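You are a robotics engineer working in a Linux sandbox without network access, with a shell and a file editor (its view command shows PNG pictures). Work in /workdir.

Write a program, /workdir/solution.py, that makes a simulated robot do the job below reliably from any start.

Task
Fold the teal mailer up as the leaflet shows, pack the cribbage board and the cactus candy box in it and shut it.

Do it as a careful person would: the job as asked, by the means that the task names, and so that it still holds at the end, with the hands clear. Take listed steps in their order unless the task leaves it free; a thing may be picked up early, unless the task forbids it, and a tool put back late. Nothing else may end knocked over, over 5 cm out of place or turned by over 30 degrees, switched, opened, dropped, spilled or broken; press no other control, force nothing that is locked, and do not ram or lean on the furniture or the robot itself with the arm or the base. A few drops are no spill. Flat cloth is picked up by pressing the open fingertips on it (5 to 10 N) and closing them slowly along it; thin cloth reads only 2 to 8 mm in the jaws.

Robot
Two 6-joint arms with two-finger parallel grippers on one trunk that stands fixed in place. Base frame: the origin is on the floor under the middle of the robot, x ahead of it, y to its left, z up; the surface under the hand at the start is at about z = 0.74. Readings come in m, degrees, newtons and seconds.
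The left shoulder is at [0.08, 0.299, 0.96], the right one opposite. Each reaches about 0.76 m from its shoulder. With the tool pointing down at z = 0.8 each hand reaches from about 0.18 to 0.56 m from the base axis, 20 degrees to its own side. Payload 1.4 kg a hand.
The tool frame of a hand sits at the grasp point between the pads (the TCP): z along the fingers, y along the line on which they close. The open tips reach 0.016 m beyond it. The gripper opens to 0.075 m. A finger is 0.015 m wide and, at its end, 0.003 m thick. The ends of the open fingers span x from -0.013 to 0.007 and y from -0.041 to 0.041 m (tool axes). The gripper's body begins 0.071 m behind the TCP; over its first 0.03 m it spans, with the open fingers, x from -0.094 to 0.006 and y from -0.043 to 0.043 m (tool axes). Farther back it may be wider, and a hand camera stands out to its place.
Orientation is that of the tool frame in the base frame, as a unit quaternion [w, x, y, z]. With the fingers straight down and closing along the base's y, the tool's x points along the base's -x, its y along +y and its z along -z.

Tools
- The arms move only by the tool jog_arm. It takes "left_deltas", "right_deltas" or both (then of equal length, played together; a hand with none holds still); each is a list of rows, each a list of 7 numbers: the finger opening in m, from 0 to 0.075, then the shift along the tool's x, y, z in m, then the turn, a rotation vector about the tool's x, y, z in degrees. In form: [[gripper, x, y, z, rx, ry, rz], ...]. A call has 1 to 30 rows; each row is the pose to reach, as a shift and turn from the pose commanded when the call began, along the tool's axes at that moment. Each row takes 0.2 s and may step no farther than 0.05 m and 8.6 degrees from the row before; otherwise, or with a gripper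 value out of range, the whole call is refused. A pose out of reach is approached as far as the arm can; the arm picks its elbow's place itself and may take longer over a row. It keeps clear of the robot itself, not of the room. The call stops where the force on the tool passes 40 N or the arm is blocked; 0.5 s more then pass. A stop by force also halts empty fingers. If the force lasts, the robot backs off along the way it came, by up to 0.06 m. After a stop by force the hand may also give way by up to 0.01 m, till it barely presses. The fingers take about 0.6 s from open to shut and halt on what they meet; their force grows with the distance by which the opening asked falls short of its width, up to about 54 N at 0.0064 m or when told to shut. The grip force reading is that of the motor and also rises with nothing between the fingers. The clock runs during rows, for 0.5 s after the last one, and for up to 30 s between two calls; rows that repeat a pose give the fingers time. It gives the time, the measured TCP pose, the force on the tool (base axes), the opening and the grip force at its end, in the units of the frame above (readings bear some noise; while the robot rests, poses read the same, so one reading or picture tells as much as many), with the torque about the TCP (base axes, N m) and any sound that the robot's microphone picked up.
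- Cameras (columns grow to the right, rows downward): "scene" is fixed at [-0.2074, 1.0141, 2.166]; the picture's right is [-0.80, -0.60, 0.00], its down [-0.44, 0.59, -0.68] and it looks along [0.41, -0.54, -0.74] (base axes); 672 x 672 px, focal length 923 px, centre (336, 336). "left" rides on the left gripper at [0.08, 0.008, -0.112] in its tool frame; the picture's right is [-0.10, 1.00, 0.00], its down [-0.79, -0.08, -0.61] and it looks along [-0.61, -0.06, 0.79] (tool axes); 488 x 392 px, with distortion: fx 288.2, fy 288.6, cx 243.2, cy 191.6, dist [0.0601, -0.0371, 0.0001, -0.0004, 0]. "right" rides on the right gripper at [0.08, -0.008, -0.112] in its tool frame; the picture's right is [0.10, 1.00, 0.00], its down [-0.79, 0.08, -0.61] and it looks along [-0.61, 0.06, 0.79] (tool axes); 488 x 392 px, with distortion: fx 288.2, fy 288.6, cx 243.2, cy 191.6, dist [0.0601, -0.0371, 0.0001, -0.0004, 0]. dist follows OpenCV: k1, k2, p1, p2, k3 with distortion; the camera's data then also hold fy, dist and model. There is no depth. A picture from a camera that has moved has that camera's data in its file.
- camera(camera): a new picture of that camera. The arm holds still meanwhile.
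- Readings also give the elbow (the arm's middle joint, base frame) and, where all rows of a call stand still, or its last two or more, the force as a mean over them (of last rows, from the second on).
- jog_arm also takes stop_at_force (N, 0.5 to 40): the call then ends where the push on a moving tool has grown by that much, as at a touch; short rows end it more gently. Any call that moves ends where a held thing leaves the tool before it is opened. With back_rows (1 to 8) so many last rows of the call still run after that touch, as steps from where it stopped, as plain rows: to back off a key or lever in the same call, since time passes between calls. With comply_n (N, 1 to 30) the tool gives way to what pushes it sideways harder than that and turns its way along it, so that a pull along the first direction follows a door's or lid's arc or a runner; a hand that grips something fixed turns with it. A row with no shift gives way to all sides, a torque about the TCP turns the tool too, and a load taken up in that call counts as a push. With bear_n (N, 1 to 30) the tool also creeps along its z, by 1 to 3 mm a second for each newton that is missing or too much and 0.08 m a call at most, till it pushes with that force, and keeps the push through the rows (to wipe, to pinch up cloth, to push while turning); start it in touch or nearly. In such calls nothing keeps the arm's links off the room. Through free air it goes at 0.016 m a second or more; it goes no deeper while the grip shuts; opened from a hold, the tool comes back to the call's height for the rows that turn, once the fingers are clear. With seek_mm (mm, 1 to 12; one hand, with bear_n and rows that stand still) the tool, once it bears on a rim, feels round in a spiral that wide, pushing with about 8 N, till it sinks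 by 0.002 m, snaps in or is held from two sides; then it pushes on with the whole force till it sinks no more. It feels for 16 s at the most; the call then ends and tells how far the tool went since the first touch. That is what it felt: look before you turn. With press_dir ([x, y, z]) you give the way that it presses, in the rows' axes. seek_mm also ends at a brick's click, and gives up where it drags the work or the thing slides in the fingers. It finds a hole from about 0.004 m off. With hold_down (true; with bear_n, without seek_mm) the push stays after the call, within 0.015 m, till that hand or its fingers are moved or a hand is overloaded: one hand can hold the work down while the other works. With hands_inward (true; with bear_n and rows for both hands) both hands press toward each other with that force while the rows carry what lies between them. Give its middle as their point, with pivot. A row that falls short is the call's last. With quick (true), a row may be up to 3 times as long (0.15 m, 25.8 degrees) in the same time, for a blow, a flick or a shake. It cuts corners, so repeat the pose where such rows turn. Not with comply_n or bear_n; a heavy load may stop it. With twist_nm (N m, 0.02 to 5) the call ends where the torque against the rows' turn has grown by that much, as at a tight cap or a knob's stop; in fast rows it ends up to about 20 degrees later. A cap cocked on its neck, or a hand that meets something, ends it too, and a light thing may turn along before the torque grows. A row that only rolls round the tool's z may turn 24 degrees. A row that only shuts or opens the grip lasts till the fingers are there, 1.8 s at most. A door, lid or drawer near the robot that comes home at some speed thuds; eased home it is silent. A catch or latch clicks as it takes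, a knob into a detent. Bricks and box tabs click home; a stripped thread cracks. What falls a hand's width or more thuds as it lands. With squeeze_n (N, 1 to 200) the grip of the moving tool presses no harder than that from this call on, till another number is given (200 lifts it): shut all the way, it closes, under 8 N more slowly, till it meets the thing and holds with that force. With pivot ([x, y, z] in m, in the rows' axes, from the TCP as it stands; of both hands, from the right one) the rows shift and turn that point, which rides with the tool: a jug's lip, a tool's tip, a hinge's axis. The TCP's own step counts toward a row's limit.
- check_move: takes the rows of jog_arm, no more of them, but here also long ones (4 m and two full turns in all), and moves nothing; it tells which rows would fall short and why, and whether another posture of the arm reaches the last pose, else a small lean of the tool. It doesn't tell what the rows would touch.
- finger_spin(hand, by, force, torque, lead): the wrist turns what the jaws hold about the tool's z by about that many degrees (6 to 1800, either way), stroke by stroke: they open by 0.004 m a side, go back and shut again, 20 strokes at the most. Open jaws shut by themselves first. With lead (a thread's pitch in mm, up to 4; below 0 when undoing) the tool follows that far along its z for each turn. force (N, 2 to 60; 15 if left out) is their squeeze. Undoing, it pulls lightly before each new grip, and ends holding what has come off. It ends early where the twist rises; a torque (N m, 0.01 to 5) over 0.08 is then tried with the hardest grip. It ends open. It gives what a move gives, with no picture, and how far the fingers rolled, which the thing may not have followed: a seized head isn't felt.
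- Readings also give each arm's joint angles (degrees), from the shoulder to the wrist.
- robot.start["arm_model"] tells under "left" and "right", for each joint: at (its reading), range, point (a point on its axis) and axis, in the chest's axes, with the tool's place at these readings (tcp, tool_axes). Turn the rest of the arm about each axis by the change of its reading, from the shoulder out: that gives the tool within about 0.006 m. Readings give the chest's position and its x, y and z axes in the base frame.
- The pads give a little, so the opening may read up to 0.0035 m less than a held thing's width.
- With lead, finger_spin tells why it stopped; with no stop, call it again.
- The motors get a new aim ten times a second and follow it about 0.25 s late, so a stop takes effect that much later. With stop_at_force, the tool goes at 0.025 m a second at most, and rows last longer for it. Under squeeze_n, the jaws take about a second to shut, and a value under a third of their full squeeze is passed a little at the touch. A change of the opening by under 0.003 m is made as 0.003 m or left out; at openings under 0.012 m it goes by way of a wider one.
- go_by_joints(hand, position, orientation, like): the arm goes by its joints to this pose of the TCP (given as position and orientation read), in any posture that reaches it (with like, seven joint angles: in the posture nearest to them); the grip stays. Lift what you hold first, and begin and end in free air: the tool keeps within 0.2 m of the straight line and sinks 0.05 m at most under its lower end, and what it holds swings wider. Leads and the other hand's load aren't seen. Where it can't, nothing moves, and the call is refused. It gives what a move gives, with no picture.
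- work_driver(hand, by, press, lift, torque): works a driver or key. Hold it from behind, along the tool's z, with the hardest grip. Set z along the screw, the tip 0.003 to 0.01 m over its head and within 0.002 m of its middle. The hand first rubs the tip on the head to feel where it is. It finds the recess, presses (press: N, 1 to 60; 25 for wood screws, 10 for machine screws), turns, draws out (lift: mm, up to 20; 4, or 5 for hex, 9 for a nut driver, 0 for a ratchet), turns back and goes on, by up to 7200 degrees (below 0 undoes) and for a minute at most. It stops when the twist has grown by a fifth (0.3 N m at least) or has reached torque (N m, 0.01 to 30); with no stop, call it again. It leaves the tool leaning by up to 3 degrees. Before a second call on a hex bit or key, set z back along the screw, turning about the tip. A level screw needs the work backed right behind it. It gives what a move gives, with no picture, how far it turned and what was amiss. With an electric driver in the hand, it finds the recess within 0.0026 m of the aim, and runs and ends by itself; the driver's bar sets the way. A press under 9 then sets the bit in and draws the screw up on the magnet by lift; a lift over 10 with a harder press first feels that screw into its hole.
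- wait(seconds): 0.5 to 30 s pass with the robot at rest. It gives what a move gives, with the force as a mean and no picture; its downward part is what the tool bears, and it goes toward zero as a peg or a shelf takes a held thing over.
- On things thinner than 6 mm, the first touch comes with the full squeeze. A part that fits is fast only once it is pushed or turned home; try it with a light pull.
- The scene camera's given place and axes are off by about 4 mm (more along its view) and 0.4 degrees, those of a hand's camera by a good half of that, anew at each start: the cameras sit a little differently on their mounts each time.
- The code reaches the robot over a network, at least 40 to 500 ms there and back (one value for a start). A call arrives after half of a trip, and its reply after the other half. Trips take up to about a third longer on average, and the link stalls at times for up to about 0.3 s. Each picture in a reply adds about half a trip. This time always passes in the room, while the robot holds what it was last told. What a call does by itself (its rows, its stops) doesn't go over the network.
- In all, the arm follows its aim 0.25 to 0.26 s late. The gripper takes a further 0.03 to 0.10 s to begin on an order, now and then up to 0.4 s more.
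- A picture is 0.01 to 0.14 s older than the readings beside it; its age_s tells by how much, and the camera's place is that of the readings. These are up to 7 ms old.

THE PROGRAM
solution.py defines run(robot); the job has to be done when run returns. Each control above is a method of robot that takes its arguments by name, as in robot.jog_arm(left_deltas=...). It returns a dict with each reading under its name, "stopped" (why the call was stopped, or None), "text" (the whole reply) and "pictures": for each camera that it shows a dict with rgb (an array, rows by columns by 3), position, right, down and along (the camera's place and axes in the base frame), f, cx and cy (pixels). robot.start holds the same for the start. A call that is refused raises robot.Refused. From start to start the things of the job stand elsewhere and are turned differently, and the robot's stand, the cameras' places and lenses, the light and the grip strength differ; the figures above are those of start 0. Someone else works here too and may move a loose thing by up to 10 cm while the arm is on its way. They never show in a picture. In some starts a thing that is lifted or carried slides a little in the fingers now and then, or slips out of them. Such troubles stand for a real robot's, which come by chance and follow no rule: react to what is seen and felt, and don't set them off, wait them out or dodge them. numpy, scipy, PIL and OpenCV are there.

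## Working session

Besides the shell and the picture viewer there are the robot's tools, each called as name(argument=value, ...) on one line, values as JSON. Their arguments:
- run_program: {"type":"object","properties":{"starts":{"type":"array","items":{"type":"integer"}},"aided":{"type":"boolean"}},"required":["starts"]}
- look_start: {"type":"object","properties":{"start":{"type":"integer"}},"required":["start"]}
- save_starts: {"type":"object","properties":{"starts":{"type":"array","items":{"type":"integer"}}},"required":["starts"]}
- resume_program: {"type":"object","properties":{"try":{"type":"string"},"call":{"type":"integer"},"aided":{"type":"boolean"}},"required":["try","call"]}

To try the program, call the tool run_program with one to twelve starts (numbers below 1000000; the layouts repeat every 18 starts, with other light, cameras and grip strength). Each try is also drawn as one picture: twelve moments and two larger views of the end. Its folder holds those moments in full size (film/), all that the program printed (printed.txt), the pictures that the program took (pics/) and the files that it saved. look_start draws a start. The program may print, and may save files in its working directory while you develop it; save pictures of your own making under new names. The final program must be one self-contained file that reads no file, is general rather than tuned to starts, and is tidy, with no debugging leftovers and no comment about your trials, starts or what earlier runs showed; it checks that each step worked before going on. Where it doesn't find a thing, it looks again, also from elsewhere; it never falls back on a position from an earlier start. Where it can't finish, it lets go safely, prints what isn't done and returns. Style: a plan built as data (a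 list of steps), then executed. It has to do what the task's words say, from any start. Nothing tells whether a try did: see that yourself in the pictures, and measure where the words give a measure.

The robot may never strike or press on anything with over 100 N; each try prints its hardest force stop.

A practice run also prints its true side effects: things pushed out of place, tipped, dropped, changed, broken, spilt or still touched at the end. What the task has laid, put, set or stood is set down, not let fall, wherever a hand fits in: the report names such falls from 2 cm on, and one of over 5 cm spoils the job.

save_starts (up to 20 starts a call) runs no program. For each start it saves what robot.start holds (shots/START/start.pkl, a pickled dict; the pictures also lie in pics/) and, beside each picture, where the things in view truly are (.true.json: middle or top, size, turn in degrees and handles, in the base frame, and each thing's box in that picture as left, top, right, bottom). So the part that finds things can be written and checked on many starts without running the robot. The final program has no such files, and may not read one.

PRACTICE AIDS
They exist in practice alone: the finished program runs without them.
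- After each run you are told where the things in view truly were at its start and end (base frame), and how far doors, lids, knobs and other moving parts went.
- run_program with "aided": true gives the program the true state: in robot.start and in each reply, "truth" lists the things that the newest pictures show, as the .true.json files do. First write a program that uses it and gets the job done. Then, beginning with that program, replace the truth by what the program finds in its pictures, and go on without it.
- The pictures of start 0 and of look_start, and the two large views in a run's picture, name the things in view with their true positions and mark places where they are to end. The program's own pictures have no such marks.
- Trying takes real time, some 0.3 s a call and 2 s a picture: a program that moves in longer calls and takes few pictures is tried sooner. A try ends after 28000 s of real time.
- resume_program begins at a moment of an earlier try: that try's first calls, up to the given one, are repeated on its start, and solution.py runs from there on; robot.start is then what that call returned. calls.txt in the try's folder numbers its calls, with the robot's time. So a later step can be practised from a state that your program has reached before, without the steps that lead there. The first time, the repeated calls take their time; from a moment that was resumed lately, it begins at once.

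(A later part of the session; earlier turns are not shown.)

run_program(starts=[4,6,7,8,9,10], aided=true)

```text
start 4: the program ran to its end; ended at 1072 s after 876 calls; force stops 0; side effects: none; picture: runs/110_start4/film.png
truly, at the start (base frame, m): teal mailer middle [0.313, 0.138, 0.741], turned -118.0 degrees; cribbage board middle [0.38, 0.414, 0.748], turned -111.0 degrees; teal mailer inside top [0.317, 0.137, 0.743], turned -118.0 degrees; cactus candy box middle [0.4, -0.275, 0.749], turned 27.0 degrees; teal mailer right inner wall middle [0.224, -0.028, 0.741], turned to -0.0 degrees (shut 90.0, open 0.0); teal mailer right wall top middle [0.24, 0.002, 0.741], turned to -0.0 degrees (shut 90.0, open 0.0); teal mailer left front ear middle [0.292, 0.272, 0.741], turned to -0.0 degrees (shut 90.0, open 0.0); teal mailer right outer wall middle [0.257, 0.033, 0.741], turned to -0.0 degrees (shut 90.0, open 0.0); teal mailer right back ear middle [0.334, 0.005, 0.741], turned to 0.0 degrees (shut 90.0, open 0.0); teal mailer left outer wall middle [0.37, 0.244, 0.741], turned to -0.0 degrees (shut 90.0, open 0.0); teal mailer front wall middle [0.241, 0.178, 0.741], turned to 0.0 degrees (shut 90.0, open 0.0); teal mailer left wall top middle [0.387, 0.275, 0.741], turned to -0.0 degrees (shut 90.0, open 0.0); teal mailer left inner wall middle [0.403, 0.305, 0.741], turned to -0.0 degrees (shut 90.0, open 0.0); teal mailer right front ear middle [0.191, 0.082, 0.741], turned to -0.0 degrees (shut 90.0, open 0.0); teal mailer right lid wing middle [0.411, -0.027, 0.741], turned to 0.0 degrees (shut 90.0, open 0.0); teal mailer back wall middle [0.387, 0.099, 0.741], turned to -0.0 degrees (shut 90.0, open 0.0)
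truly, at the end (base frame, m): teal mailer left wall top middle [0.361, 0.13, 0.804], turned to 93.8 degrees (shut 90.0, open 0.0); teal mailer left outer wall middle [0.361, 0.133, 0.773], turned to 89.6 degrees (shut 90.0, open 0.0); teal mailer left lid wing middle [0.362, 0.122, 0.779], turned to 89.5 degrees (shut 90.0, open 0.0); teal mailer left inner wall middle [0.361, 0.126, 0.773], turned to 85.5 degrees (shut 90.0, open 0.0); teal mailer lid middle [0.359, 0.045, 0.802], turned to 91.4 degrees (shut 90.0, open 0.0); teal mailer front wall middle [0.307, 0.046, 0.773], turned to 89.2 degrees (shut 90.0, open 0.0); teal mailer right wall top middle [0.357, -0.041, 0.805], turned to 81.7 degrees (shut 90.0, open 0.0); teal mailer back wall middle [0.41, 0.044, 0.773], turned to 91.2 degrees (shut 90.0, open 0.0); teal mailer right outer wall middle [0.357, -0.044, 0.773], turned to 89.6 degrees (shut 90.0, open 0.0); mailer leaflet middle [0.613, -0.265, 0.873], turned -84.0 degrees
truly, parts that move: teal mailer right inner wall turns from 90 (shut) to 0 (open) degrees: -0 at the start, -0.1 to 112.7 on the way, 97.5 at the end; teal mailer right wall top turns from 90 (shut) to 0 (open) degrees: -0 at the start, -0.1 to 88.7 on the way, 81.7 at the end; teal mailer left front ear turns from 90 (shut) to 0 (open) degrees: -0 at the start, -3.3 to 154.2 on the way, 89.4 at the end; teal mailer right outer wall turns from 90 (shut) to 0 (open) degrees: -0 at the start, -0.8 to 90.4 on the way, 89.6 at the end; teal mailer right back ear turns from 90 (shut) to 0 (open) degrees: 0 at the start, -6.7 to 147.5 on the way, 89.4 at the end; teal mailer left outer wall turns from 90 (shut) to 0 (open) degrees: -0 at the start, -0 to 90.4 on the way, 89.6 at the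 end; teal mailer front wall turns from 90 (shut) to 0 (open) degrees: 0 at the start, 0 to 137.2 on the way, 89.2 at the end; teal mailer left wall top turns from 90 (shut) to 0 (open) degrees: -0 at the start, -0.2 to 99.4 on the way, 93.8 at the end
DONE
box[363 54 -92] err[4 9 -1] fr=88 ba=91 li=91 fl=85(88) lfe=90 lbe=90 lo=89 lt=87(94) li=91(86) lw=87(90) rfe=90 rbe=90 ro=90 rt=86(82) ri=91(98) rw=92

start 6: the program ran to its end; ended at 1081 s after 993 calls; force stops 0; side effects: none; picture: runs/110_start6/film.png
truly, at the start (base frame, m): teal mailer middle [0.421, 0.165, 0.741], turned -108.0 degrees; cribbage board middle [0.591, 0.437, 0.748], turned -14.0 degrees; teal mailer inside top [0.425, 0.164, 0.743], turned -108.0 degrees; cactus candy box middle [0.406, -0.287, 0.749], turned 176.0 degrees; teal mailer right inner wall middle [0.364, -0.015, 0.741], turned to -0.0 degrees (shut 90.0, open 0.0); teal mailer right wall top middle [0.374, 0.018, 0.741], turned to -0.0 degrees (shut 90.0, open 0.0); teal mailer right front ear middle [0.311, 0.088, 0.741], turned to -0.0 degrees (shut 90.0, open 0.0); teal mailer right outer wall middle [0.385, 0.051, 0.741], turned to -0.0 degrees (shut 90.0, open 0.0); teal mailer right back ear middle [0.466, 0.038, 0.741], turned to 0.0 degrees (shut 90.0, open 0.0); teal mailer left front ear middle [0.376, 0.292, 0.741], turned to -0.0 degrees (shut 90.0, open 0.0); teal mailer front wall middle [0.343, 0.19, 0.741], turned to 0.0 degrees (shut 90.0, open 0.0); teal mailer left inner wall middle [0.479, 0.345, 0.741], turned to -0.0 degrees (shut 90.0, open 0.0); teal mailer right lid wing middle [0.548, 0.02, 0.741], turned to 0.0 degrees (shut 90.0, open 0.0); teal mailer left wall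 top middle [0.469, 0.313, 0.741], turned to -0.0 degrees (shut 90.0, open 0.0); teal mailer back wall middle [0.501, 0.14, 0.741], turned to -0.0 degrees (shut 90.0, open 0.0); teal mailer left outer wall middle [0.458, 0.28, 0.741], turned to -0.0 degrees (shut 90.0, open 0.0)
truly, at the end (base frame, m): teal mailer left wall top middle [0.384, 0.127, 0.805], turned to 89.4 degrees (shut 90.0, open 0.0); teal mailer left outer wall middle [0.384, 0.13, 0.773], turned to 89.6 degrees (shut 90.0, open 0.0); teal mailer left inner wall middle [0.384, 0.123, 0.774], turned to 89.9 degrees (shut 90.0, open 0.0); teal mailer left lid wing middle [0.385, 0.119, 0.779], turned to 89.4 degrees (shut 90.0, open 0.0); teal mailer lid middle [0.378, 0.042, 0.802], turned to 91.4 degrees (shut 90.0, open 0.0); teal mailer front wall middle [0.326, 0.046, 0.773], turned to 89.2 degrees (shut 90.0, open 0.0); teal mailer right wall top middle [0.371, -0.043, 0.805], turned to 83.9 degrees (shut 90.0, open 0.0); teal mailer right outer wall middle [0.37, -0.046, 0.773], turned to 89.6 degrees (shut 90.0, open 0.0); teal mailer right lid wing middle [0.373, -0.035, 0.779], turned to 89.5 degrees (shut 90.0, open 0.0); teal mailer back wall middle [0.428, 0.038, 0.773], turned to 91.2 degrees (shut 90.0, open 0.0); mailer leaflet middle [0.645, -0.301, 0.873], turned -84.0 degrees
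truly, parts that move: teal mailer right inner wall turns from 90 (shut) to 0 (open) degrees: -0 at the start, -0.1 to 109.7 on the way, 95 at the end; teal mailer right wall top turns from 90 (shut) to 0 (open) degrees: -0 at the start, -0 to 89.9 on the way, 83.9 at the end; teal mailer right front ear turns from 90 (shut) to 0 (open) degrees: -0 at the start, -4.5 to 154.6 on the way, 89.5 at the end; teal mailer right outer wall turns from 90 (shut) to 0 (open) degrees: -0 at the start, -0.5 to 90.4 on the way, 89.6 at the end; teal mailer right back ear turns from 90 (shut) to 0 (open) degrees: 0 at the start, -4.6 to 150.6 on the way, 89.4 at the end; teal mailer left front ear turns from 90 (shut) to 0 (open) degrees: -0 at the start, -4.5 to 151.2 on the way, 89.4 at the end; teal mailer front wall turns from 90 (shut) to 0 (open) degrees: 0 at the start, 0 to 138 on the way, 89.2 at the end; teal mailer left inner wall turns from 90 (shut) to 0 (open) degrees: -0 at the start, -0 to 109.8 on the way, 89.9 at the end
DONE
box[373 48 -95] err[-4 6 -1] fr=88 ba=92 li=95(91) fl=84(88) lfe=90 lbe=90 lo=89 lt=86(89) li=91 lw=86(89) rfe=90 rbe=90 ro=90 rt=86 ri=91(95) rw=90

start 7: the program ran to its end; ended at 990 s after 909 calls; force stops 0; side effects: none; picture: runs/110_start7/film.png
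truly, at the start (base frame, m): teal mailer middle [0.396, 0.101, 0.741], turned -64.0 degrees; cribbage board middle [0.625, 0.33, 0.748], turned -161.0 degrees; teal mailer inside top [0.399, 0.103, 0.743], turned -64.0 degrees; cactus candy box middle [0.344, -0.185, 0.749], turned 25.0 degrees; teal mailer left inner wall middle [0.314, 0.271, 0.741], turned to -0.0 degrees (shut 90.0, open 0.0); teal mailer left wall top middle [0.328, 0.241, 0.741], turned to -0.0 degrees (shut 90.0, open 0.0); teal mailer left outer wall middle [0.344, 0.209, 0.741], turned to -0.0 degrees (shut 90.0, open 0.0); teal mailer left back ear middle [0.422, 0.234, 0.741], turned to 0.0 degrees (shut 90.0, open 0.0); teal mailer left front ear middle [0.276, 0.163, 0.741], turned to -0.0 degrees (shut 90.0, open 0.0); mailer leaflet middle [0.68, -0.23, 0.873], turned -85.0 degrees
truly, at the end (base frame, m): teal mailer middle [0.359, 0.051, 0.741], turned -92.0 degrees; teal mailer left wall top middle [0.362, 0.136, 0.805], turned to 89.4 degrees (shut 90.0, open 0.0); teal mailer left outer wall middle [0.362, 0.139, 0.773], turned to 89.6 degrees (shut 90.0, open 0.0); teal mailer left inner wall middle [0.361, 0.132, 0.774], turned to 89.9 degrees (shut 90.0, open 0.0); teal mailer left lid wing middle [0.363, 0.127, 0.779], turned to 91.1 degrees (shut 90.0, open 0.0); teal mailer lid middle [0.359, 0.051, 0.802], turned to 91.4 degrees (shut 90.0, open 0.0); teal mailer front wall middle [0.307, 0.053, 0.773], turned to 89.2 degrees (shut 90.0, open 0.0); teal mailer right wall top middle [0.356, -0.034, 0.805], turned to 90.0 degrees (shut 90.0, open 0.0); teal mailer right outer wall middle [0.356, -0.038, 0.773], turned to 89.6 degrees (shut 90.0, open 0.0); teal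 mailer right lid wing middle [0.358, -0.026, 0.779], turned to 91.0 degrees (shut 90.0, open 0.0); teal mailer back wall middle [0.409, 0.049, 0.773], turned to 91.2 degrees (shut 90.0, open 0.0); mailer leaflet middle [0.68, -0.23, 0.873], turned -85.0 degrees
truly, parts that move: teal mailer left inner wall turns from 90 (shut) to 0 (open) degrees: -0 at the start, -0.1 to 113.4 on the way, 89.9 at the end; teal mailer left wall top turns from 90 (shut) to 0 (open) degrees: -0 at the start, -0.1 to 99.4 on the way, 89.4 at the end; teal mailer left outer wall turns from 90 (shut) to 0 (open) degrees: -0 at the start, -0 to 90.4 on the way, 89.6 at the end; teal mailer left back ear turns from 90 (shut) to 0 (open) degrees: 0 at the start, -8 to 149.4 on the way, 89.5 at the end; teal mailer left front ear turns from 90 (shut) to 0 (open) degrees: -0 at the start, -5.6 to 154.6 on the way, 89.4 at the end; teal mailer left lid wing turns from 90 (shut) to 0 (open) degrees: 0 at the start, -0.2 to 153.7 on the way, 91.1 at the end; teal mailer back wall turns from 90 (shut) to 0 (open) degrees: -0 at the start, -0.1 to 139.1 on the way, 91.2 at the end; teal mailer front wall turns from 90 (shut) to 0 (open) degrees: 0 at the start, 0 to 138.8 on the way, 89.2 at the end
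DONE
box[358 48 -92] err[-1 -3 -0] fr=88 ba=92 li=91 fl=86 lfe=90 lbe=90 lo=89 lt=87 li=91 lw=92 rfe=90 rbe=90 ro=89 rt=85(90) ri=91 rw=89

start 8: the program ran to its end; ended at 1033 s after 910 calls; force stops 1, the hardest at 40 N; side effects: none; picture: runs/110_start8/film.png
truly, at the start (base frame, m): teal mailer middle [0.293, 0.074, 0.741], turned -88.0 degrees; cribbage board middle [0.526, 0.346, 0.748], turned -117.0 degrees; teal mailer inside top [0.297, 0.074, 0.743], turned -88.0 degrees; cactus candy box middle [0.349, -0.303, 0.749], turned 143.0 degrees; teal mailer right wall top middle [0.298, -0.081, 0.741], turned to -0.0 degrees (shut 90.0, open 0.0); teal mailer right inner wall middle [0.3, -0.115, 0.741], turned to -0.0 degrees (shut 90.0, open 0.0); teal mailer right outer wall middle [0.297, -0.046, 0.741], turned to -0.0 degrees (shut 90.0, open 0.0); teal mailer right back ear middle [0.378, -0.031, 0.741], turned to 0.0 degrees (shut 90.0, open 0.0); teal mailer right front ear middle [0.215, -0.037, 0.741], turned to -0.0 degrees (shut 90.0, open 0.0); teal mailer right lid wing middle [0.461, -0.02, 0.741], turned to 0.0 degrees (shut 90.0, open 0.0); teal mailer back wall middle [0.376, 0.077, 0.741], turned to -0.0 degrees (shut 90.0, open 0.0); teal mailer front wall middle [0.21, 0.071, 0.741], turned to 0.0 degrees (shut 90.0, open 0.0); teal mailer lid middle [0.457, 0.08, 0.741], turned to -0.0 degrees (shut 90.0, open 0.0); teal mailer tuck flap middle [0.534, 0.083, 0.741], turned to -0.0 degrees (shut 90.0, open 0.0); teal mailer left back ear middle [0.37, 0.184, 0.741], turned to 0.0 degrees (shut 90.0, open 0.0); teal mailer left outer wall middle [0.288, 0.194, 0.741], turned to -0.0 degrees (shut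 90.0, open 0.0)
truly, at the end (base frame, m): teal mailer left wall top middle [0.373, 0.131, 0.804], turned to 90.7 degrees (shut 90.0, open 0.0); teal mailer left outer wall middle [0.373, 0.135, 0.773], turned to 89.6 degrees (shut 90.0, open 0.0); teal mailer left lid wing middle [0.374, 0.123, 0.779], turned to 90.0 degrees (shut 90.0, open 0.0); teal mailer left inner wall middle [0.373, 0.127, 0.774], turned to 88.6 degrees (shut 90.0, open 0.0); mailer leaflet middle [0.578, -0.365, 0.873], turned -95.0 degrees; teal mailer lid middle [0.372, 0.046, 0.802], turned to 91.3 degrees (shut 90.0, open 0.0); teal mailer front wall middle [0.32, 0.047, 0.773], turned to 89.2 degrees (shut 90.0, open 0.0); teal mailer right wall top middle [0.37, -0.039, 0.804], turned to 92.4 degrees (shut 90.0, open 0.0); teal mailer right outer wall middle [0.37, -0.042, 0.773], turned to 89.6 degrees (shut 90.0, open 0.0); teal mailer right lid wing middle [0.372, -0.031, 0.779], turned to 90.9 degrees (shut 90.0, open 0.0); teal mailer back wall middle [0.422, 0.045, 0.773], turned to 91.2 degrees (shut 90.0, open 0.0)
truly, parts that move: teal mailer right wall top turns from 90 (shut) to 0 (open) degrees: -0 at the start, -0 to 94.4 on the way, 92.4 at the end; teal mailer right inner wall turns from 90 (shut) to 0 (open) degrees: -0 at the start, -0.1 to 109.9 on the way, 86.2 at the end; teal mailer right outer wall turns from 90 (shut) to 0 (open) degrees: -0 at the start, -0.6 to 90.4 on the way, 89.6 at the end; teal mailer right back ear turns from 90 (shut) to 0 (open) degrees: 0 at the start, -6.6 to 153.2 on the way, 89.4 at the end; teal mailer right front ear turns from 90 (shut) to 0 (open) degrees: -0 at the start, -6.7 to 156.3 on the way, 89.4 at the end; teal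 mailer right lid wing turns from 90 (shut) to 0 (open) degrees: 0 at the start, -0.2 to 153.2 on the way, 90.9 at the end; teal mailer back wall turns from 90 (shut) to 0 (open) degrees: -0 at the start, -0 to 139.1 on the way, 91.2 at the end; teal mailer front wall turns from 90 (shut) to 0 (open) degrees: 0 at the start, 0 to 139.4 on the way, 89.2 at the end
DONE
box[370 49 -91] err[-2 3 -0] fr=89 ba=91 li=94(91) fl=84(88) lfe=90 lbe=90 lo=90 lt=87(91) li=91 lw=91 rfe=90 rbe=90 ro=90 rt=86(92) ri=91(86) rw=91

start 9: the program ran to its end; ended at 964 s after 905 calls; force stops 0; side effects: none; picture: runs/110_start9/film.png
truly, at the start (base frame, m): teal mailer middle [0.457, -0.052, 0.742], turned -71.0 degrees; cribbage board middle [0.681, 0.124, 0.748], turned -23.0 degrees; teal mailer inside top [0.46, -0.051, 0.743], turned -71.0 degrees; cactus candy box middle [0.466, -0.387, 0.749], turned 4.0 degrees; teal mailer left inner wall middle [0.394, 0.126, 0.742], turned to 0.0 degrees (shut 90.0, open 0.0); mailer leaflet middle [0.668, -0.452, 0.873], turned -90.0 degrees; teal mailer left wall top middle [0.405, 0.094, 0.742], turned to 0.0 degrees (shut 90.0, open 0.0)
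truly, at the end (base frame, m): teal mailer left wall top middle [0.365, 0.135, 0.805], turned to 88.8 degrees (shut 90.0, open 0.0); teal mailer left outer wall middle [0.365, 0.138, 0.773], turned to 89.6 degrees (shut 90.0, open 0.0); teal mailer left lid wing middle [0.366, 0.127, 0.779], turned to 89.2 degrees (shut 90.0, open 0.0); teal mailer left inner wall middle [0.365, 0.131, 0.774], turned to 90.5 degrees (shut 90.0, open 0.0); teal mailer lid middle [0.364, 0.049, 0.802], turned to 91.4 degrees (shut 90.0, open 0.0); teal mailer front wall middle [0.312, 0.05, 0.773], turned to 89.2 degrees (shut 90.0, open 0.0); teal mailer right wall top middle [0.362, -0.036, 0.805], turned to 88.0 degrees (shut 90.0, open 0.0); teal mailer back wall middle [0.414, 0.049, 0.773], turned to 91.2 degrees (shut 90.0, open 0.0); teal mailer right outer wall middle [0.362, -0.039, 0.773], turned to 89.6 degrees (shut 90.0, open 0.0); teal mailer right lid wing middle [0.364, -0.027, 0.779], turned to 90.3 degrees (shut 90.0, open 0.0); mailer leaflet middle [0.668, -0.452, 0.873], turned -90.0 degrees
truly, parts that move: teal mailer left inner wall turns from 90 (shut) to 0 (open) degrees: 0 at the start, -0.1 to 110.1 on the way, 90.5 at the end; teal mailer left wall top turns from 90 (shut) to 0 (open) degrees: 0 at the start, -0.1 to 98.9 on the way, 88.8 at the end; teal mailer left outer wall turns from 90 (shut) to 0 (open) degrees: -0 at the start, -0 to 90.4 on the way, 89.6 at the end; teal mailer left back ear turns from 90 (shut) to 0 (open) degrees: 0 at the start, -7.8 to 148.8 on the way, 89.5 at the end; teal mailer left front ear turns from 90 (shut) to 0 (open) degrees: -0 at the start, -6 to 151.7 on the way, 89.4 at the end; teal mailer left lid wing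 turns from 90 (shut) to 0 (open) degrees: -0 at the start, -0 to 150.6 on the way, 89.2 at the end; teal mailer back wall turns from 90 (shut) to 0 (open) degrees: 0 at the start, 0 to 138.5 on the way, 91.2 at the end; teal mailer front wall turns from 90 (shut) to 0 (open) degrees: 0 at the start, 0 to 139 on the way, 89.2 at the end
DONE
box[362 54 -91] err[-2 5 0] fr=89 ba=92 li=94 fl=84(88) lfe=90 lbe=90 lo=89 lt=87 li=91 lw=87(89) rfe=90 rbe=90 ro=90 rt=86 ri=91 rw=94(90)

start 10: the program ran to its end; ended at 186 s after 189 calls; force stops 0; side effects: none; picture: runs/110_start10/film.png
truly, at the start (base frame, m): teal mailer middle [0.47, 0.033, 0.741], turned 47.0 degrees; cribbage board middle [0.316, 0.357, 0.748], turned -155.0 degrees; teal mailer inside top [0.467, 0.036, 0.743], turned 47.0 degrees; cactus candy box middle [0.323, -0.207, 0.749], turned 82.0 degrees; teal mailer lid middle [0.349, 0.145, 0.741], turned to -0.0 degrees (shut 90.0, open 0.0); teal mailer tuck flap middle [0.292, 0.197, 0.741], turned to -0.0 degrees (shut 90.0, open 0.0); teal mailer right lid wing middle [0.417, 0.218, 0.741], turned to 0.0 degrees (shut 90.0, open 0.0); teal mailer back wall middle [0.408, 0.09, 0.741], turned to -0.0 degrees (shut 90.0, open 0.0); teal mailer right back ear middle [0.483, 0.168, 0.741], turned to 0.0 degrees (shut 90.0, open 0.0); teal mailer left lid wing middle [0.281, 0.071, 0.741], turned to 0.0 degrees (shut 90.0, open 0.0); teal mailer left back ear middle [0.337, 0.01, 0.741], turned to 0.0 degrees (shut 90.0, open 0.0); teal mailer left inner wall middle [0.342, -0.105, 0.741], turned to -0.0 degrees (shut 90.0, open 0.0); teal mailer left wall top middle [0.365, -0.081, 0.741], turned to -0.0 degrees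 (shut 90.0, open 0.0); teal mailer left outer wall middle [0.388, -0.055, 0.741], turned to -0.0 degrees (shut 90.0, open 0.0); teal mailer right outer wall middle [0.551, 0.122, 0.741], turned to -0.0 degrees (shut 90.0, open 0.0); teal mailer right wall top middle [0.575, 0.147, 0.741], turned to -0.0 degrees (shut 90.0, open 0.0)
truly, at the end (base frame, m): teal mailer middle [0.372, 0.066, 0.742], turned -45.0 degrees; cribbage board middle [0.334, 0.406, 0.748], turned -150.0 degrees; teal mailer inside top [0.375, 0.069, 0.743], turned -45.0 degrees; cactus candy box middle [0.306, -0.41, 0.749], turned 0.0 degrees; teal mailer tuck flap middle [0.544, 0.236, 0.742], turned to 0.0 degrees (shut 90.0, open 0.0); teal mailer front wall middle [0.313, 0.008, 0.742], turned to 0.2 degrees (shut 90.0, open 0.0); teal mailer right front ear middle [0.389, -0.068, 0.742], turned to 0.2 degrees (shut 90.0, open 0.0); teal mailer lid middle [0.489, 0.182, 0.742], turned to 0.0 degrees (shut 90.0, open 0.0); teal mailer right outer wall middle [0.456, -0.019, 0.742], turned to -0.0 degrees (shut 90.0, open 0.0); teal mailer right lid wing middle [0.559, 0.11, 0.742], turned to 0.1 degrees (shut 90.0, open 0.0); teal mailer right wall top middle [0.48, -0.044, 0.742], turned to 0.0 degrees (shut 90.0, open 0.0); teal mailer back wall middle [0.431, 0.125, 0.742], turned to -0.1 degrees (shut 90.0, open 0.0); teal mailer left front ear middle [0.238, 0.086, 0.742], turned to 0.2 degrees (shut 90.0, open 0.0); teal mailer right back ear middle [0.505, 0.047, 0.742], turned to 0.1 degrees (shut 90.0, open 0.0); teal mailer left outer wall middle [0.288, 0.152, 0.742], turned to 0.0 degrees (shut 90.0, open 0.0); teal mailer left lid wing middle [0.419, 0.253, 0.742], turned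 to 0.1 degrees (shut 90.0, open 0.0)
truly, parts that move: teal mailer lid turns from 90 (shut) to 0 (open) degrees: -0 at the start, -0 to -0 on the way, 0 at the end; teal mailer tuck flap turns from 90 (shut) to 0 (open) degrees: -0 at the start, -0 to -0 on the way, 0 at the end; teal mailer right lid wing turns from 90 (shut) to 0 (open) degrees: 0 at the start, 0 to 0.1 on the way, 0.1 at the end; teal mailer back wall turns from 90 (shut) to 0 (open) degrees: -0 at the start, -0.1 to -0 on the way, -0.1 at the end; teal mailer right back ear turns from 90 (shut) to 0 (open) degrees: 0 at the start, 0 to 0.1 on the way, 0.1 at the end; teal mailer left lid wing turns from 90 (shut) to 0 (open) degrees: 0 at the start, 0 to 0.1 on the way, 0.1 at the end; teal mailer left back ear turns from 90 (shut) to 0 (open) degrees: 0 at the start, 0 to 0.1 on the way, 0.1 at the end; teal mailer left inner wall turns from 90 (shut) to 0 (open) degrees: -0 at the start, -0 to -0 on the way, 0 at the end
stopped
box[368 68 -45] err[-4 2 -0]
```

```bash
cd /workdir; ./sm 110; W=240 ./lg 110_start10 60 200 | grep -vE "^[0-9]+ (rest|clear_hands)" | tail -60
```

```text
110_start4 t=1072 real=946 cpu=116 fmai0 pcba17 sbip39 +61 lfw79 +114 +136 +160 +182 rfw204 mfwsu226 rbw251 mbwsu292 fRbe317 [!318 joint 6 at its end (1 is at the shoulder)] +333 fRfe368 rRsw394 pRt469 <click478> fLbe485 fLfe534 rLsw560 pLt616 <click639> pcb646 b662 +679 b695 fLw712 fRw747 btf796 sl836 E876
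110_start6 t=1081 real=990 cpu=128 fmai0 pcba17 +39 [!55 the candy box is not in the hand] +74 sbip96 +118 lfw136 +171 sbip198 lfw218 +253 +275 +299 rfw321 mfwsu343 rbw368 mbwsu409 fRbe434 [!435 joint 6 at its end (1 is at the shoulder)] +450 fRfe485 rRsw511 b567 pRt590 <click599> fLbe606 fLfe655 rLsw681 b714 <click728> pLt737 pcb765 b781 +798 b814 fLw831 fRw866 btf915 sl955 E993
110_start7 t=990 real=922 cpu=126 fmai0 pcba17 +39 sbip61 lfw83 +118 +142 +166 rfw188 mfwsu210 rbw235 mbwsu276 fRbe303 [!304 joint 6 at its end (1 is at the shoulder)] +319 fRfe354 rRsw380 pRt459 <click468> fLbe475 fLfe524 rLsw550 +610 pLt651 <click674> pcb681 b697 +714 b730 fLw747 fRw782 btf831 sl871 E909
110_start8 t=1033 real=973 cpu=130 fmai0 pcba17 +39 sbip61 lfw83 +118 +140 +164 [!172 a move was stopped: stopped in row 2 (left hand): the force on the too] +187 rfw215 mfwsu237 rbw262 mbwsu303 fRbe328 fRfe365 rRsw391 pRt466 <click475> fLbe482 fLfe531 rLsw557 +617 <click645> pLt654 pcb682 b698 +715 b731 fLw748 fRw783 btf832 sl872 E910
110_start9 t=964 real=910 cpu=131 fmai0 pcba17 [!22 the left hand cannot reach] +37 sbip59 lfw81 +116 +138 +160 rfw182 mfwsu204 rbw229 mbwsu270 fRbe295 [!296 joint 6 at its end (1 is at the shoulder)] +311 fRfe346 rRsw372 b428 pRt455 <click464> fLbe471 fLfe520 rLsw546 <click587> pLt596 pcb624 b640 +657 [!673 the candy box is not in the hand] pcba688 pcb710 b726 fLw743 fRw778 btf827 sl867 E905
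110_start10 t=162 real=126 cpu=22 fmai0 pcba17 [!28 a move was stopped: stopped in row 4 (left hand): the held thing left ] [r!37 the cribbage board is not in the hand] +52 +74 sbip96 [!111 the arm would meet the robot's body] +130 b149 [!151 the mailer is not where it was] +170 b187 [!189 the mailer is not where it was]
67 set_down |l[182 355 16] e[-1 1 -1] F[0 0 0] g41.3/46 
69 set_down |l[183 354 4] e[0 0 1] F[-1 -1 1] g41.3/46 
71 set_down |l[183 355 3] e[-1 0 1] F[-1 0 0] g51.5/0 
73 set_down |l[184 354 90] e[1 0 0] F[0 -1 0] g51.5/0 
74 ITEM cribb 1v [331 411 30] err[-3 5 0]
== put the candy box aside | call 74 t=65 real=52 cpu=10 chk=6 | box[466 35 47] err[-4 2 0] 
76 approach |r[-279 -56 89] e[-2 0 -1] F[0 0 0] g74.9/0 
77 ITEM candy 1v [316 -207 82] err[-7 0 0]
79 pick_up |r[-280 -54 31] e[0 0 1] F[0 0 0] g74.9/0 
81 pick_up |r[-281 -54 5] e[-1 0 0] F[0 0 1] g74.9/0 
83 pick_up |r[-282 -54 4] e[-2 0 -1] F[-1 1 2] g54.4/48 
85 pick_up |r[-279 -54 39] e[1 0 -1] F[0 0 -1] g54.4/48 
87 put_aside |r[-440 -179 40] e[-1 1 -1] F[0 1 -1] g54.4/48 
89 set_down |r[-441 -180 17] e[-1 0 0] F[1 0 1] g54.4/49 
91 set_down |r[-440 -179 5] e[-1 1 2] F[0 0 3] g54.4/48 
93 set_down |r[-440 -180 5] e[0 0 1] F[-1 -1 1] g64.6/0 
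95 set_down |r[-439 -180 92] e[0 0 1] F[-1 0 -1] g64.6/0 
96 ITEM candy 1v [301 -409 0] err[-5 1 0]
== slide the blank into place | call 96 t=88 real=67 cpu=12 chk=8 | box[466 35 47] err[-4 2 0] 
102 slide_blank |l[-12 248 55] e[1 1 0] F[0 -1 1] 
104 slide_blank |r[-12 -38 56] e[1 1 1] F[-2 0 0] 
105 LOOK l 189/197 l[2 -2 0] box[465 35 47] err[-5 2 0] 
106 LOOK r 129/146 r[0 -4 -2] box[465 35 47] err[-5 2 0] 
108 slide_blank |l[-14 246 9] e[-1 -1 -1] F[0 0 1] |r[-13 -37 11] e[0 2 1] F[1 0 1] 
110 slide_blank |l[-14 250 3] e[-1 3 -1] F[0 1 6] |r[-17 -36 3] e[-4 3 -2] F[0 0 8] 
  CHECK right hand would fall short: row 26 (row 26: the arm would meet the robot's body; short by 0.003 m and 0.0 degrees; no clear posture reaches the last pose from here; it does with the tool turned by [15.0, 1.0, 3.0] degrees about the
111 slide_blank |l[-14 250 3] e[0 0 0] F[0 1 6] |r[-17 -36 3] e[0 0 0] F[0 0 8] 
TROUBLE the arm would meet the robot's body
#   the arm would meet the robot's body
130 LOOK lrs 613/651 l[-1 -1 0] r[1 1 0] box[465 36 47] err[-5 3 0] 
  inspect  613/651 |  613/651 |  613/651 |  613/651
== slide the blank into place | call 130 t=118 real=90 cpu=16 chk=12 | box[465 36 47] err[-5 3 0] 
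132 slide_blank |l[13 248 53] e[0 0 -1] F[1 1 1] 
134 slide_blank |r[-10 -38 56] e[3 1 2] F[0 0 0] 
135 LOOK l 144/151 l[1 1 0] box[465 35 47] err[-5 2 0] 
136 LOOK r 131/150 r[0 0 0] box[465 35 47] err[-5 2 0] 
138 slide_blank |l[13 247 9] e[0 0 0] F[0 0 0] |r[-14 -36 10] e[-1 3 0] F[0 0 0] 
140 slide_blank |l[13 248 3] e[0 1 -1] F[1 0 7] |r[-17 -37 3] e[-4 2 -2] F[0 0 7] 
144 slide_blank |l[222 154 4] e[-3 27 0] F[2 6 7] |r[-70 146 4] e[-8 6 -1] F[3 -2 6] M[375 87 -6 0] 
146 slide_blank |l[224 158 4] e[2 4 0] F[1 -2 5] |r[-71 145 3] e[-1 -2 -1] F[1 -1 6] 
148 slide_blank |l[13 254 75] e[0 1 1] F[0 -1 0] |r[-15 -41 74] e[3 0 0] F[0 0 -1] 
149 LOOK l BAD 7/93 l[0 0 0] box[348 106 -34] err[-27 19 -28] 
151 LOOK lrs 529/554 l[2 -2 -3] r[1 1 -1] box[371 89 -6] err[-4 2 0] 
TROUBLE the mailer is not where it was
#   the mailer is not where it was
170 LOOK lrs 488/514 l[1 1 1] r[1 0 1] box[370 89 -6] err[-5 2 0] 
  inspect  488/514 |  488/514 |  488/514 |  488/514
== slide the blank into place | call 170 t=162 real=126 cpu=22 chk=16 | box[370 89 -6] err[-5 2 0] 
172 slide_blank |l[-40 247 55] e[-1 0 0] F[0 0 0] 
174 slide_blank |r[37 -36 57] e[-2 3 2] F[-1 -2 -1] 
175 LOOK l 142/157 l[0 -1 0] box[370 89 -6] err[-5 2 0] 
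176 LOOK r 151/154 r[0 0 0] box[370 89 -6] err[-5 2 0] 
178 slide_blank |l[-39 247 10] e[0 0 0] F[0 0 0] |r[37 -37 10] e[-2 2 0] F[-1 1 0] 
180 slide_blank |l[-42 246 4] e[-3 -1 -1] F[0 -1 7] |r[35 -41 2] e[-4 -2 -3] F[0 1 7] 
182 slide_blank |l[193 146 7] e[1 -7 2] F[-1 1 8] |r[-5 -79 2] e[4 -15 -3] F[-1 1 5] M[373 67 -46 0] 
184 slide_blank |l[192 148 7] e[-1 1 0] F[-1 0 5] |r[-5 -78 1] e[0 1 0] F[0 1 8] 
186 slide_blank |l[-41 247 77] e[1 0 0] F[0 0 -1] |r[36 -42 70] e[1 1 -1] F[-1 0 -1] 
187 LOOK l BAD 8/77 l[0 0 0] box[378 63 -62] err[6 -3 -17] 
189 LOOK lrs 448/492 l[-1 1 -2] r[-1 0 -1] box[368 68 -45] err[-4 2 0] 
TROUBLE the mailer is not where it was
```

```bash
cd /workdir && grep -h CHECK runs/110_start*/log.txt | grep -v CHECK1 | cut -c1-250; W=200 ./lg 110_start4 310 320; W=250 ./lg 110_start8 162 190 | grep -vE "^[0-9]+ (rest|clear_hands)"
```

```text
    CHECK right hand would fall short: row 26 (row 26: the arm would meet the robot's body; short by 0.003 m and 0.0 degrees; no clear posture reaches the last pose from here; it does with the tool turned by [15.0, 1.0, 3.0] degrees about the base ax
    CHECK left hand would fall short: row 30 (row 30: joint 6 at its end (1 is at the shoulder); short by 0.008 m and 161.0 degrees; another posture of the arm reaches the last pose)
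    CHECK left hand would fall short: row 29, 30 (row 29: joint 6 at its end (1 is at the shoulder); short by 0.005 m and 165.0 degrees; another posture of the arm reaches the last pose)
    CHECK left hand would fall short: row 30 (row 30: joint 6 at its end (1 is at the shoulder); short by 0.007 m and 158.0 degrees; another posture of the arm reaches the last pose)
    CHECK left hand would fall short: row 27, 28, 29 (row 27: joint 6 at its end (1 is at the shoulder); short by 0.008 m and 165.0 degrees; another posture of the arm reaches the last pose)
311 overbend |l[-40 66 6] e[2 7 5] F[1 -1 1] g2.0/59 M[383 3 -89 2] ba=86 lbe=0 rbe=-1
313 let_go |l[-40 67 6] e[2 8 6] F[1 -2 0] g30.0/0 ba=81
315 let_go |l[-75 68 64] e[2 3 3] F[0 1 -1] g30.0/0 
317 LOOK lr 307/338 l[-2 -14 -1] r[-1 -10 0] box[388 14 -90] err[5 11 -1] fr=80 ba=81 rfe=-3 rw=2
  inspect ba81>81 305/337 | ba60>57 213/365
== fold the right back ear in | call 317 t=361 real=278 cpu=27 chk=35 | box[388 14 -90] err[5 11 -1] fr=80 ba=81 rfe=-3 rw=2
  CHECK left hand would fall short: row 30 (row 30: joint 6 at its end (1 is at the shoulder); short by 0.008 m and 161.0 degrees; another posture of the arm reaches the last pose)
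318 take_hold |l[-147 58 100] e[0 0 0] F[0 1 -1] g30.0/0 
TROUBLE joint 6 at its end (1 is at the shoulder)
#   joint 6 at its end (1 is at the shoulder)
320 clear_hands |l[-146 58 101] e[2 0 1] F[0 1 0] g30.0/0 
162 roll_up |l[-24 -44 9] e[1 1 -2] F[2 0 -2] g75.0/0 
164 LOOK lr 236/250 l[0 -3 0] r[0 -3 0] box[387 73 -70] err[1 3 0] fr=32
  inspect fr35>32 236/250
== lift the front wall | call 164 t=145 real=116 cpu=14 chk=15 | box[387 73 -70] err[1 3 0] fr=32
166 stand_on_base |l[-23 -37 8] e[2 1 1] F[-1 0 0] g75.0/0 
168 stand_on_base |l[-26 -38 2] e[-1 -1 -1] F[-2 -1 20] g75.0/0 
170 pinch_front_wall |l[-26 -38 2] e[-1 0 -1] F[0 -3 20] g74.7/0 
  ! {'stopped': 'stopped in row 2 (left hand): the force on the tool passed its limit at 40 N (the readings are from after the stop); the commanded pose is now the measured one', 'stopped in row 2 (left hand)': 'the force on the tool passed its limit
172 pinch_front_wall |l[-29 -73 3] e[0 0 0] F[0 0 0] g59.7/0 
TROUBLE a move was stopped: stopped in row 2 (left hand): the force on the tool passed its limit at 40 N (the readings are from after the stop); the commanded pose is now the measured one
#   a move was stopped: stopped in row 2 (left hand): the force on the tool passed its limit at 40 N (the readings are from after the stop); the commanded pose is now the measured one
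187 LOOK lrs 638/678 l[0 0 0] r[1 1 0] box[388 72 -70] err[2 2 0] fr=33
  inspect  638/678 |  638/678 |  638/678 |  638/678
== lift the front wall | call 187 t=162 real=130 cpu=17 chk=17 | box[388 72 -70] err[2 2 0] fr=33
189 over_front_wall |l[-21 -76 60] e[4 2 0] F[-1 0 0] g74.7/0 
190 LOOK l 101/119 l[-1 0 1] box[388 72 -70] err[2 2 0] fr=33
```

```bash
cd /workdir && F='^[0-9]+ (rest|clear_hands)'; W=170 ./lg 110_start6 160 200 | grep -vE "$F"; echo; W=170 ./lg 110_start9 15 46 | grep -vE "$F"; echo;  W=170 ./lg 110_start10 17 56
```

```text
161 roll_up |l[-28 -29 -1] e[-3 2 -3] F[0 -4 17] g62.9/0 fr=0
163 roll_up |l[-29 -28 -2] e[-4 3 -4] F[0 -3 17] g62.7/0 
165 roll_up |l[-26 -32 2] e[-1 -5 -1] F[1 0 7] g59.8/0 
167 roll_up |l[-26 -36 2] e[-1 -5 -1] F[2 0 9] g74.6/0 
169 roll_up |l[-26 -30 9] e[-1 -1 -2] F[1 1 0] g74.8/0 
171 LOOK lr 260/270 l[0 -6 0] r[4 -3 1] box[384 65 -67] err[-5 3 0] 
  inspect fr11>1 260/270
== lift the front wall | call 171 t=146 real=119 cpu=18 chk=17 | box[384 65 -67] err[-5 3 0] 
173 pinch_flat_wall |l[-26 -121 5] e[-1 0 0] F[1 1 -1] g74.8/0 
174 LOOK l 67/73 l[0 0 0] box[384 65 -67] err[-5 3 0] 
176 pinch_flat_wall |l[-24 -121 0] e[1 0 1] F[0 -1 5] g74.6/0 
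178 pinch_flat_wall |l[-25 -104 0] e[0 2 1] F[-1 -3 2] g75.0/0 M[398 65 -68 0] 
180 pinch_flat_wall |l[-24 -41 0] e[1 -3 -3] F[1 0 18] g74.6/0 
182 pinch_flat_wall |l[-26 -38 0] e[-1 0 -2] F[0 -6 17] g74.5/0 
184 pinch_flat_wall |l[-26 -39 0] e[-1 0 -2] F[2 -4 17] g70.9/8 
186 roll_up |l[-25 -29 0] e[0 0 -3] F[0 -4 18] g67.8/6 M[401 66 -68 0] fr=10
188 roll_up |l[-26 -27 -1] e[-1 2 -4] F[-1 -5 16] g62.6/0 fr=3
190 roll_up |l[-26 -27 -3] e[-1 3 -4] F[-1 -4 17] g62.2/0 
192 roll_up |l[-24 -30 1] e[1 -4 -1] F[2 -1 8] g59.7/0 
194 roll_up |l[-24 -35 2] e[1 -5 -1] F[1 0 6] g74.6/0 
196 roll_up |l[-27 -30 9] e[-2 -1 -2] F[2 0 0] g74.6/0 
198 LOOK lr 253/266 l[0 -10 0] r[2 -7 0] box[398 71 -68] err[-5 3 0] fr=3
  inspect fr12>3 253/266
== slide the blank into place | call 198 t=167 real=136 cpu=19 chk=19 | box[398 71 -68] err[-5 3 0] fr=3

17 LOOK lrslrs 1072/1146 l[-1 1 -1] r[4 3 1] box[454 -49 -70] err[-3 3 1] 
17 ITEM cribb 9v [687 137 -17] err[6 13 6]
17 ITEM candy 9v [464 -385 -174] err[-2 2 2]
== put the cribbage board aside | call 17 t=15 real=15 cpu=5 chk=1 | box[454 -49 -70] err[-3 3 1] 
19 approach |l[-133 234 81] e[0 0 1] F[-1 -2 1] g75.0/0 
20 ITEM cribb 1v [694 118 -23] err[13 -6 0]
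22 pick_up |l[-98 260 23] e[-4 -3 -6] F[-3 -3 0] g75.0/0 
TROUBLE the left hand cannot reach
#   the left hand cannot reach
37 LOOK lrs 487/496 l[0 1 0] r[1 1 1] box[454 -49 -70] err[-3 3 1] 
  inspect  487/496 |  487/496 |  487/496 |  487/496
== put the cribbage board aside | call 37 t=32 real=32 cpu=9 chk=3 | box[454 -49 -70] err[-3 3 1] 
39 approach |l[-130 224 73] e[0 0 1] F[0 -2 0] g75.0/0 
40 ITEM cribb 1v [702 113 -24] err[21 -11 -1]
42 pick_up |l[-97 261 30] e[0 1 2] F[-2 -2 0] g75.0/0 
44 pick_up |l[-85 272 11] e[0 0 1] F[-3 -3 1] g75.0/0 
46 pick_up |l[-85 272 10] e[0 0 1] F[-2 -1 0] g41.3/48 

17 LOOK lrslrs 1029/1187 l[-3 -1 0] r[5 7 -1] box[466 36 47] err[-4 3 0] 
17 ITEM cribb 9v [310 361 25] err[-6 4 0]
17 ITEM candy 9v [319 -207 83] err[-4 0 1]
== put the cribbage board aside | call 17 t=17 real=18 cpu=5 chk=1 | box[466 36 47] err[-4 3 0] 
19 approach |l[132 337 87] e[-2 2 -2] F[0 0 0] g74.9/0 
20 ITEM cribb 1v [311 360 25] err[-5 3 0]
22 pick_up |l[133 334 30] e[0 0 1] F[0 0 1] g74.9/0 
24 pick_up |l[133 333 5] e[0 0 0] F[0 1 0] g74.9/0 
26 pick_up |l[132 334 4] e[-1 1 -1] F[1 -1 3] g41.0/45 
  ! {'stopped': 'stopped in row 4 (left hand): the held thing left the tool; the commanded pose is now the measured one', 'stopped in row 4 (left hand)': 'the held thing 
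28 pick_up |l[134 333 40] e[0 0 0] F[0 -1 0] g32.3/0 
TROUBLE a move was stopped: stopped in row 4 (left hand): the held thing left the tool; the commanded pose is now the measured one
#   a move was stopped: stopped in row 4 (left hand): the held thing left the tool; the commanded pose is now the measured one
30 clear_hands |l[135 332 41] e[1 0 1] F[1 1 0] g32.3/0 
32 check_held |l[135 332 41] e[1 -1 1] F[0 0 0] g51.2/0 
34 check_held |l[136 333 111] e[1 0 1] F[0 -1 0] g51.2/0 
37 ITEM cribb 3v [315 361 28] err[-5 3 0]
#   the cribbage board is not in the hand
39 clear_hands |l[137 333 112] e[1 0 1] F[0 0 0] g51.2/0 
41 clear_hands |l[137 333 112] e[1 0 1] F[0 -1 -1] g74.9/0 
43 clear_hands |l[135 333 181] e[0 0 0] F[0 0 0] g74.9/0 
45 clear_hands |r[-274 -201 191] e[1 -1 1] F[-1 1 -1] g74.9/0 
47 rest |l[82 316 192] e[-1 1 0] F[1 0 0] g74.9/0 
49 rest |r[-375 -106 193] e[-2 -1 1] F[1 -1 0] g74.9/0 
52 LOOK lrs 451/486 l[2 0 0] r[1 0 1] box[466 35 47] err[-4 2 0] 
  inspect  451/486 |  451/486 |  451/486 |  451/486
== put the cribbage board aside | call 52 t=44 real=39 cpu=9 chk=4 | box[466 35 47] err[-4 2 0] 
54 approach |l[138 331 88] e[1 0 -2] F[0 0 0] g74.9/0 
55 ITEM cribb 1v [317 363 28] err[-3 5 0]
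```

```bash
cd /workdir && F='^[0-9]+ (rest|clear_hands|carry|station|take_hold)|held thing'; for s in "7 565 652" "8 580 618"; do set -- $s; W=200 ./lg 110_start$1 $2 $3 | grep -vE "$F" | sed -E 's/ (lbe|lfe|rbe|rfe|fr|ba|rt|ri|lw|rw|fl)=[-0-9()]+//g' | cut -c1-150; echo; done
```

```text
566 raise_flat_side |r[41 -48 0] e[2 2 1] F[1 -1 5] g2.6/51 M[371 34 -94 0] lo=9 lt=5 li=4
568 raise_flat_side |l[-80 -3 105] e[-2 -2 -2] F[-1 2 0] lt=8
569 LOOK l 158/181 l[-2 -5 1] box[373 30 -95] err[2 -4 -1] lt=9 li=5
571 raise_flat_side |l[-67 -5 106] e[4 -2 2] F[-1 0 3] g49.9/0 lt=23 li=13
573 raise_flat_side |l[-47 -4 70] e[0 -1 -2] F[0 -1 1] g49.9/0 lt=79
574 LOOK l 119/144 l[1 1 0] box[372 31 -95] err[1 -3 -1] lt=85(79) li=6(12)
576 roll_side |l[-41 -5 52] e[0 2 0] F[-1 -1 2] g49.9/0 lt=99
578 roll_side |l[-39 -3 33] e[0 2 0] F[0 -1 3] g49.9/0 li=31
580 roll_side |l[-41 -2 19] e[-3 1 -1] F[-2 -2 3] g49.9/0 li=42
582 roll_side |l[-75 -1 18] e[-2 2 -2] F[1 1 -1] g33.4/1 li=55
583 LOOK l 38/52 l[-1 -2 0] box[375 30 -94] err[4 -4 0] lt=85(99) li=68(55)
587 roll_side |l[-82 -3 19] e[-1 0 -1] F[-1 1 -2] g16.8/8 lt=74 li=97
591 roll_side |l[-85 -4 20] e[-1 -1 0] F[-1 3 -2] g11.5/4 lt=69 li=108
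599 roll_side |l[-86 -4 19] e[-2 -1 -1] F[-2 3 -3] g8.9/18 li=111
601 roll_side |l[-86 -4 19] e[-1 -1 7] F[-3 -5 8] g8.4/47 lt=67
603 roll_side |l[-86 -4 20] e[-1 -1 8] F[0 1 0] g26.4/0 lt=70 li=99
605 roll_side |l[-83 -27 116] e[2 -3 -5] F[0 0 -1] g26.4/0 lo=52 lt=54 li=63
608 LOOK lrs 175/214 l[1 -1 0] r[1 1 0] box[374 30 -94] err[2 -4 0] lo=51 lt=57(54) li=60(63)
  inspect lo90>88 lt75>71 li105>105 125/191 | lo52>51 lt50>57 li62>60 175/214 | lo20>15 lt3>2 li3>3 134/239
== roll the left side wall over | call 610 t=631 real=572 cpu=72 chk=68 | box[374 30 -94] err[2 -4 0] lo=51 lt=57(54) li=60(63)
  place [380 30 -95] usual (380, 30, -95) strain 0.00
615 LOOK r 52/64 r[0 3 0] box[377 31 -95] err[4 -4 -1] lo=51 lt=57(54) li=60(63)
619 raise_bent_side |l[-141 -43 103] e[1 0 2] F[-1 0 1] g65.5/0 
620 LOOK l 170/190 l[1 2 1] box[376 31 -95] err[2 -5 -1] lo=52 lt=58(54) li=59(63)
622 raise_bent_side |l[-70 -8 53] e[-6 0 -4] F[-2 -1 -1] g65.5/0 lo=79
623 LOOK l 113/156 l[1 1 -1] box[376 32 -95] err[2 -4 -1] lo=79 lt=63(54) li=52(63)
625 roll_side |l[-45 -10 50] e[-4 -4 -2] F[-1 0 1] g50.2/1 lo=82 lt=58 li=68
627 roll_side |l[-41 -8 31] e[-2 -4 -2] F[-1 0 1] g50.2/1 lo=86 li=78
629 roll_side |l[-42 -8 16] e[-3 -5 -4] F[-2 0 0] g50.2/1 lt=64
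631 roll_side |l[-76 -7 18] e[-2 -4 -2] F[1 0 -1] g33.8/1 lo=88 lt=70 li=87
632 LOOK l 39/54 l[1 -2 0] box[378 33 -94] err[4 -2 0] lt=85(70) li=68(87)
634 roll_side |l[-82 -7 18] e[0 -4 -2] F[0 -1 -1] g16.8/2 lt=73 li=99
636 roll_side |l[-84 -5 19] e[0 -2 -1] F[1 0 -1] g14.2/0 lt=70 li=107
640 roll_side |l[-85 -3 20] e[-1 0 0] F[-1 -1 -1] g8.9/22 li=110
642 roll_side |l[-83 -2 15] e[1 1 3] F[-1 -2 0] g9.6/2 lt=80 li=100
644 roll_side |l[-82 0 15] e[2 3 3] F[-1 0 0] g25.7/0 
646 roll_side |l[-85 -25 118] e[0 -1 -3] F[0 0 -1] g25.7/0 
649 LOOK lrs 161/190 l[-1 -4 1] r[-2 -2 0] box[379 30 -95] err[3 -4 0] lt=91(80) li=105(99)
  inspect lo90>90 lt75>91 li105>105 161/190 | lo52>52 lt50>50 li62>62 129/212 | lo20>16 lt3>3 li3>3 131/234
== press the left tab home | call 651 t=671 real=623 cpu=78 chk=76 | box[379 30 -95] err[3 -4 0] lt=91(80) li=105(99)
  place [350 20 -90] usual (350, 20, -90) strain 0.00

580 raise_flat_side |l[-46 -5 71] e[1 -2 -2] F[-1 0 2] g50.4/1 lt=78
581 LOOK l 107/147 l[1 0 0] box[375 30 -95] err[-4 2 -1] lt=79 li=10
583 roll_side |l[-40 -6 52] e[1 1 0] F[-1 0 2] g50.4/1 lt=99
585 roll_side |l[-38 -3 34] e[1 2 1] F[-1 -1 2] g50.4/0 li=31
587 roll_side |l[-41 -2 20] e[-2 1 0] F[-2 -2 4] g50.3/0 li=43
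589 roll_side |l[-74 -1 19] e[0 2 -1] F[1 1 0] g34.1/1 li=55
590 LOOK l 44/53 l[1 -1 -1] box[377 31 -94] err[-2 2 0] lt=85(99) li=68(55)
594 roll_side |l[-81 -2 20] e[0 1 0] F[1 1 -3] g16.5/5 lt=75 li=97
598 roll_side |l[-85 -5 19] e[-1 -2 -1] F[0 0 0] g14.2/0 lt=70 li=108
604 roll_side |l[-85 -6 19] e[-1 -3 -1] F[1 0 -1] g12.7/0 
608 roll_side |l[-84 -6 19] e[1 -3 7] F[-2 -4 8] g8.5/50 lt=67 li=113
610 roll_side |l[-84 -6 19] e[0 -3 7] F[1 0 -1] g26.4/0 lt=70 li=100
612 roll_side |l[-87 -27 116] e[-2 -3 -5] F[0 0 -1] g26.4/0 lo=52 lt=54 li=63
615 LOOK lrs 261/320 l[-1 0 1] r[-2 1 1] box[375 31 -94] err[-4 1 0] li=2 lo=51 lt=60(54) li=58(63)
  inspect lo90>88 lt75>70 li105>105 203/312 | lo52>51 lt50>60 li62>58 260/320 | lo20>14 lt3>2 li3>3 185/354
== roll the left side wall over | call 617 t=667 real=610 cpu=75 chk=82 | box[375 31 -94] err[-4 1 0] li=2 lo=51 lt=60(54) li=58(63)
  place [380 30 -95] usual (380, 30, -95) strain 0.00
```

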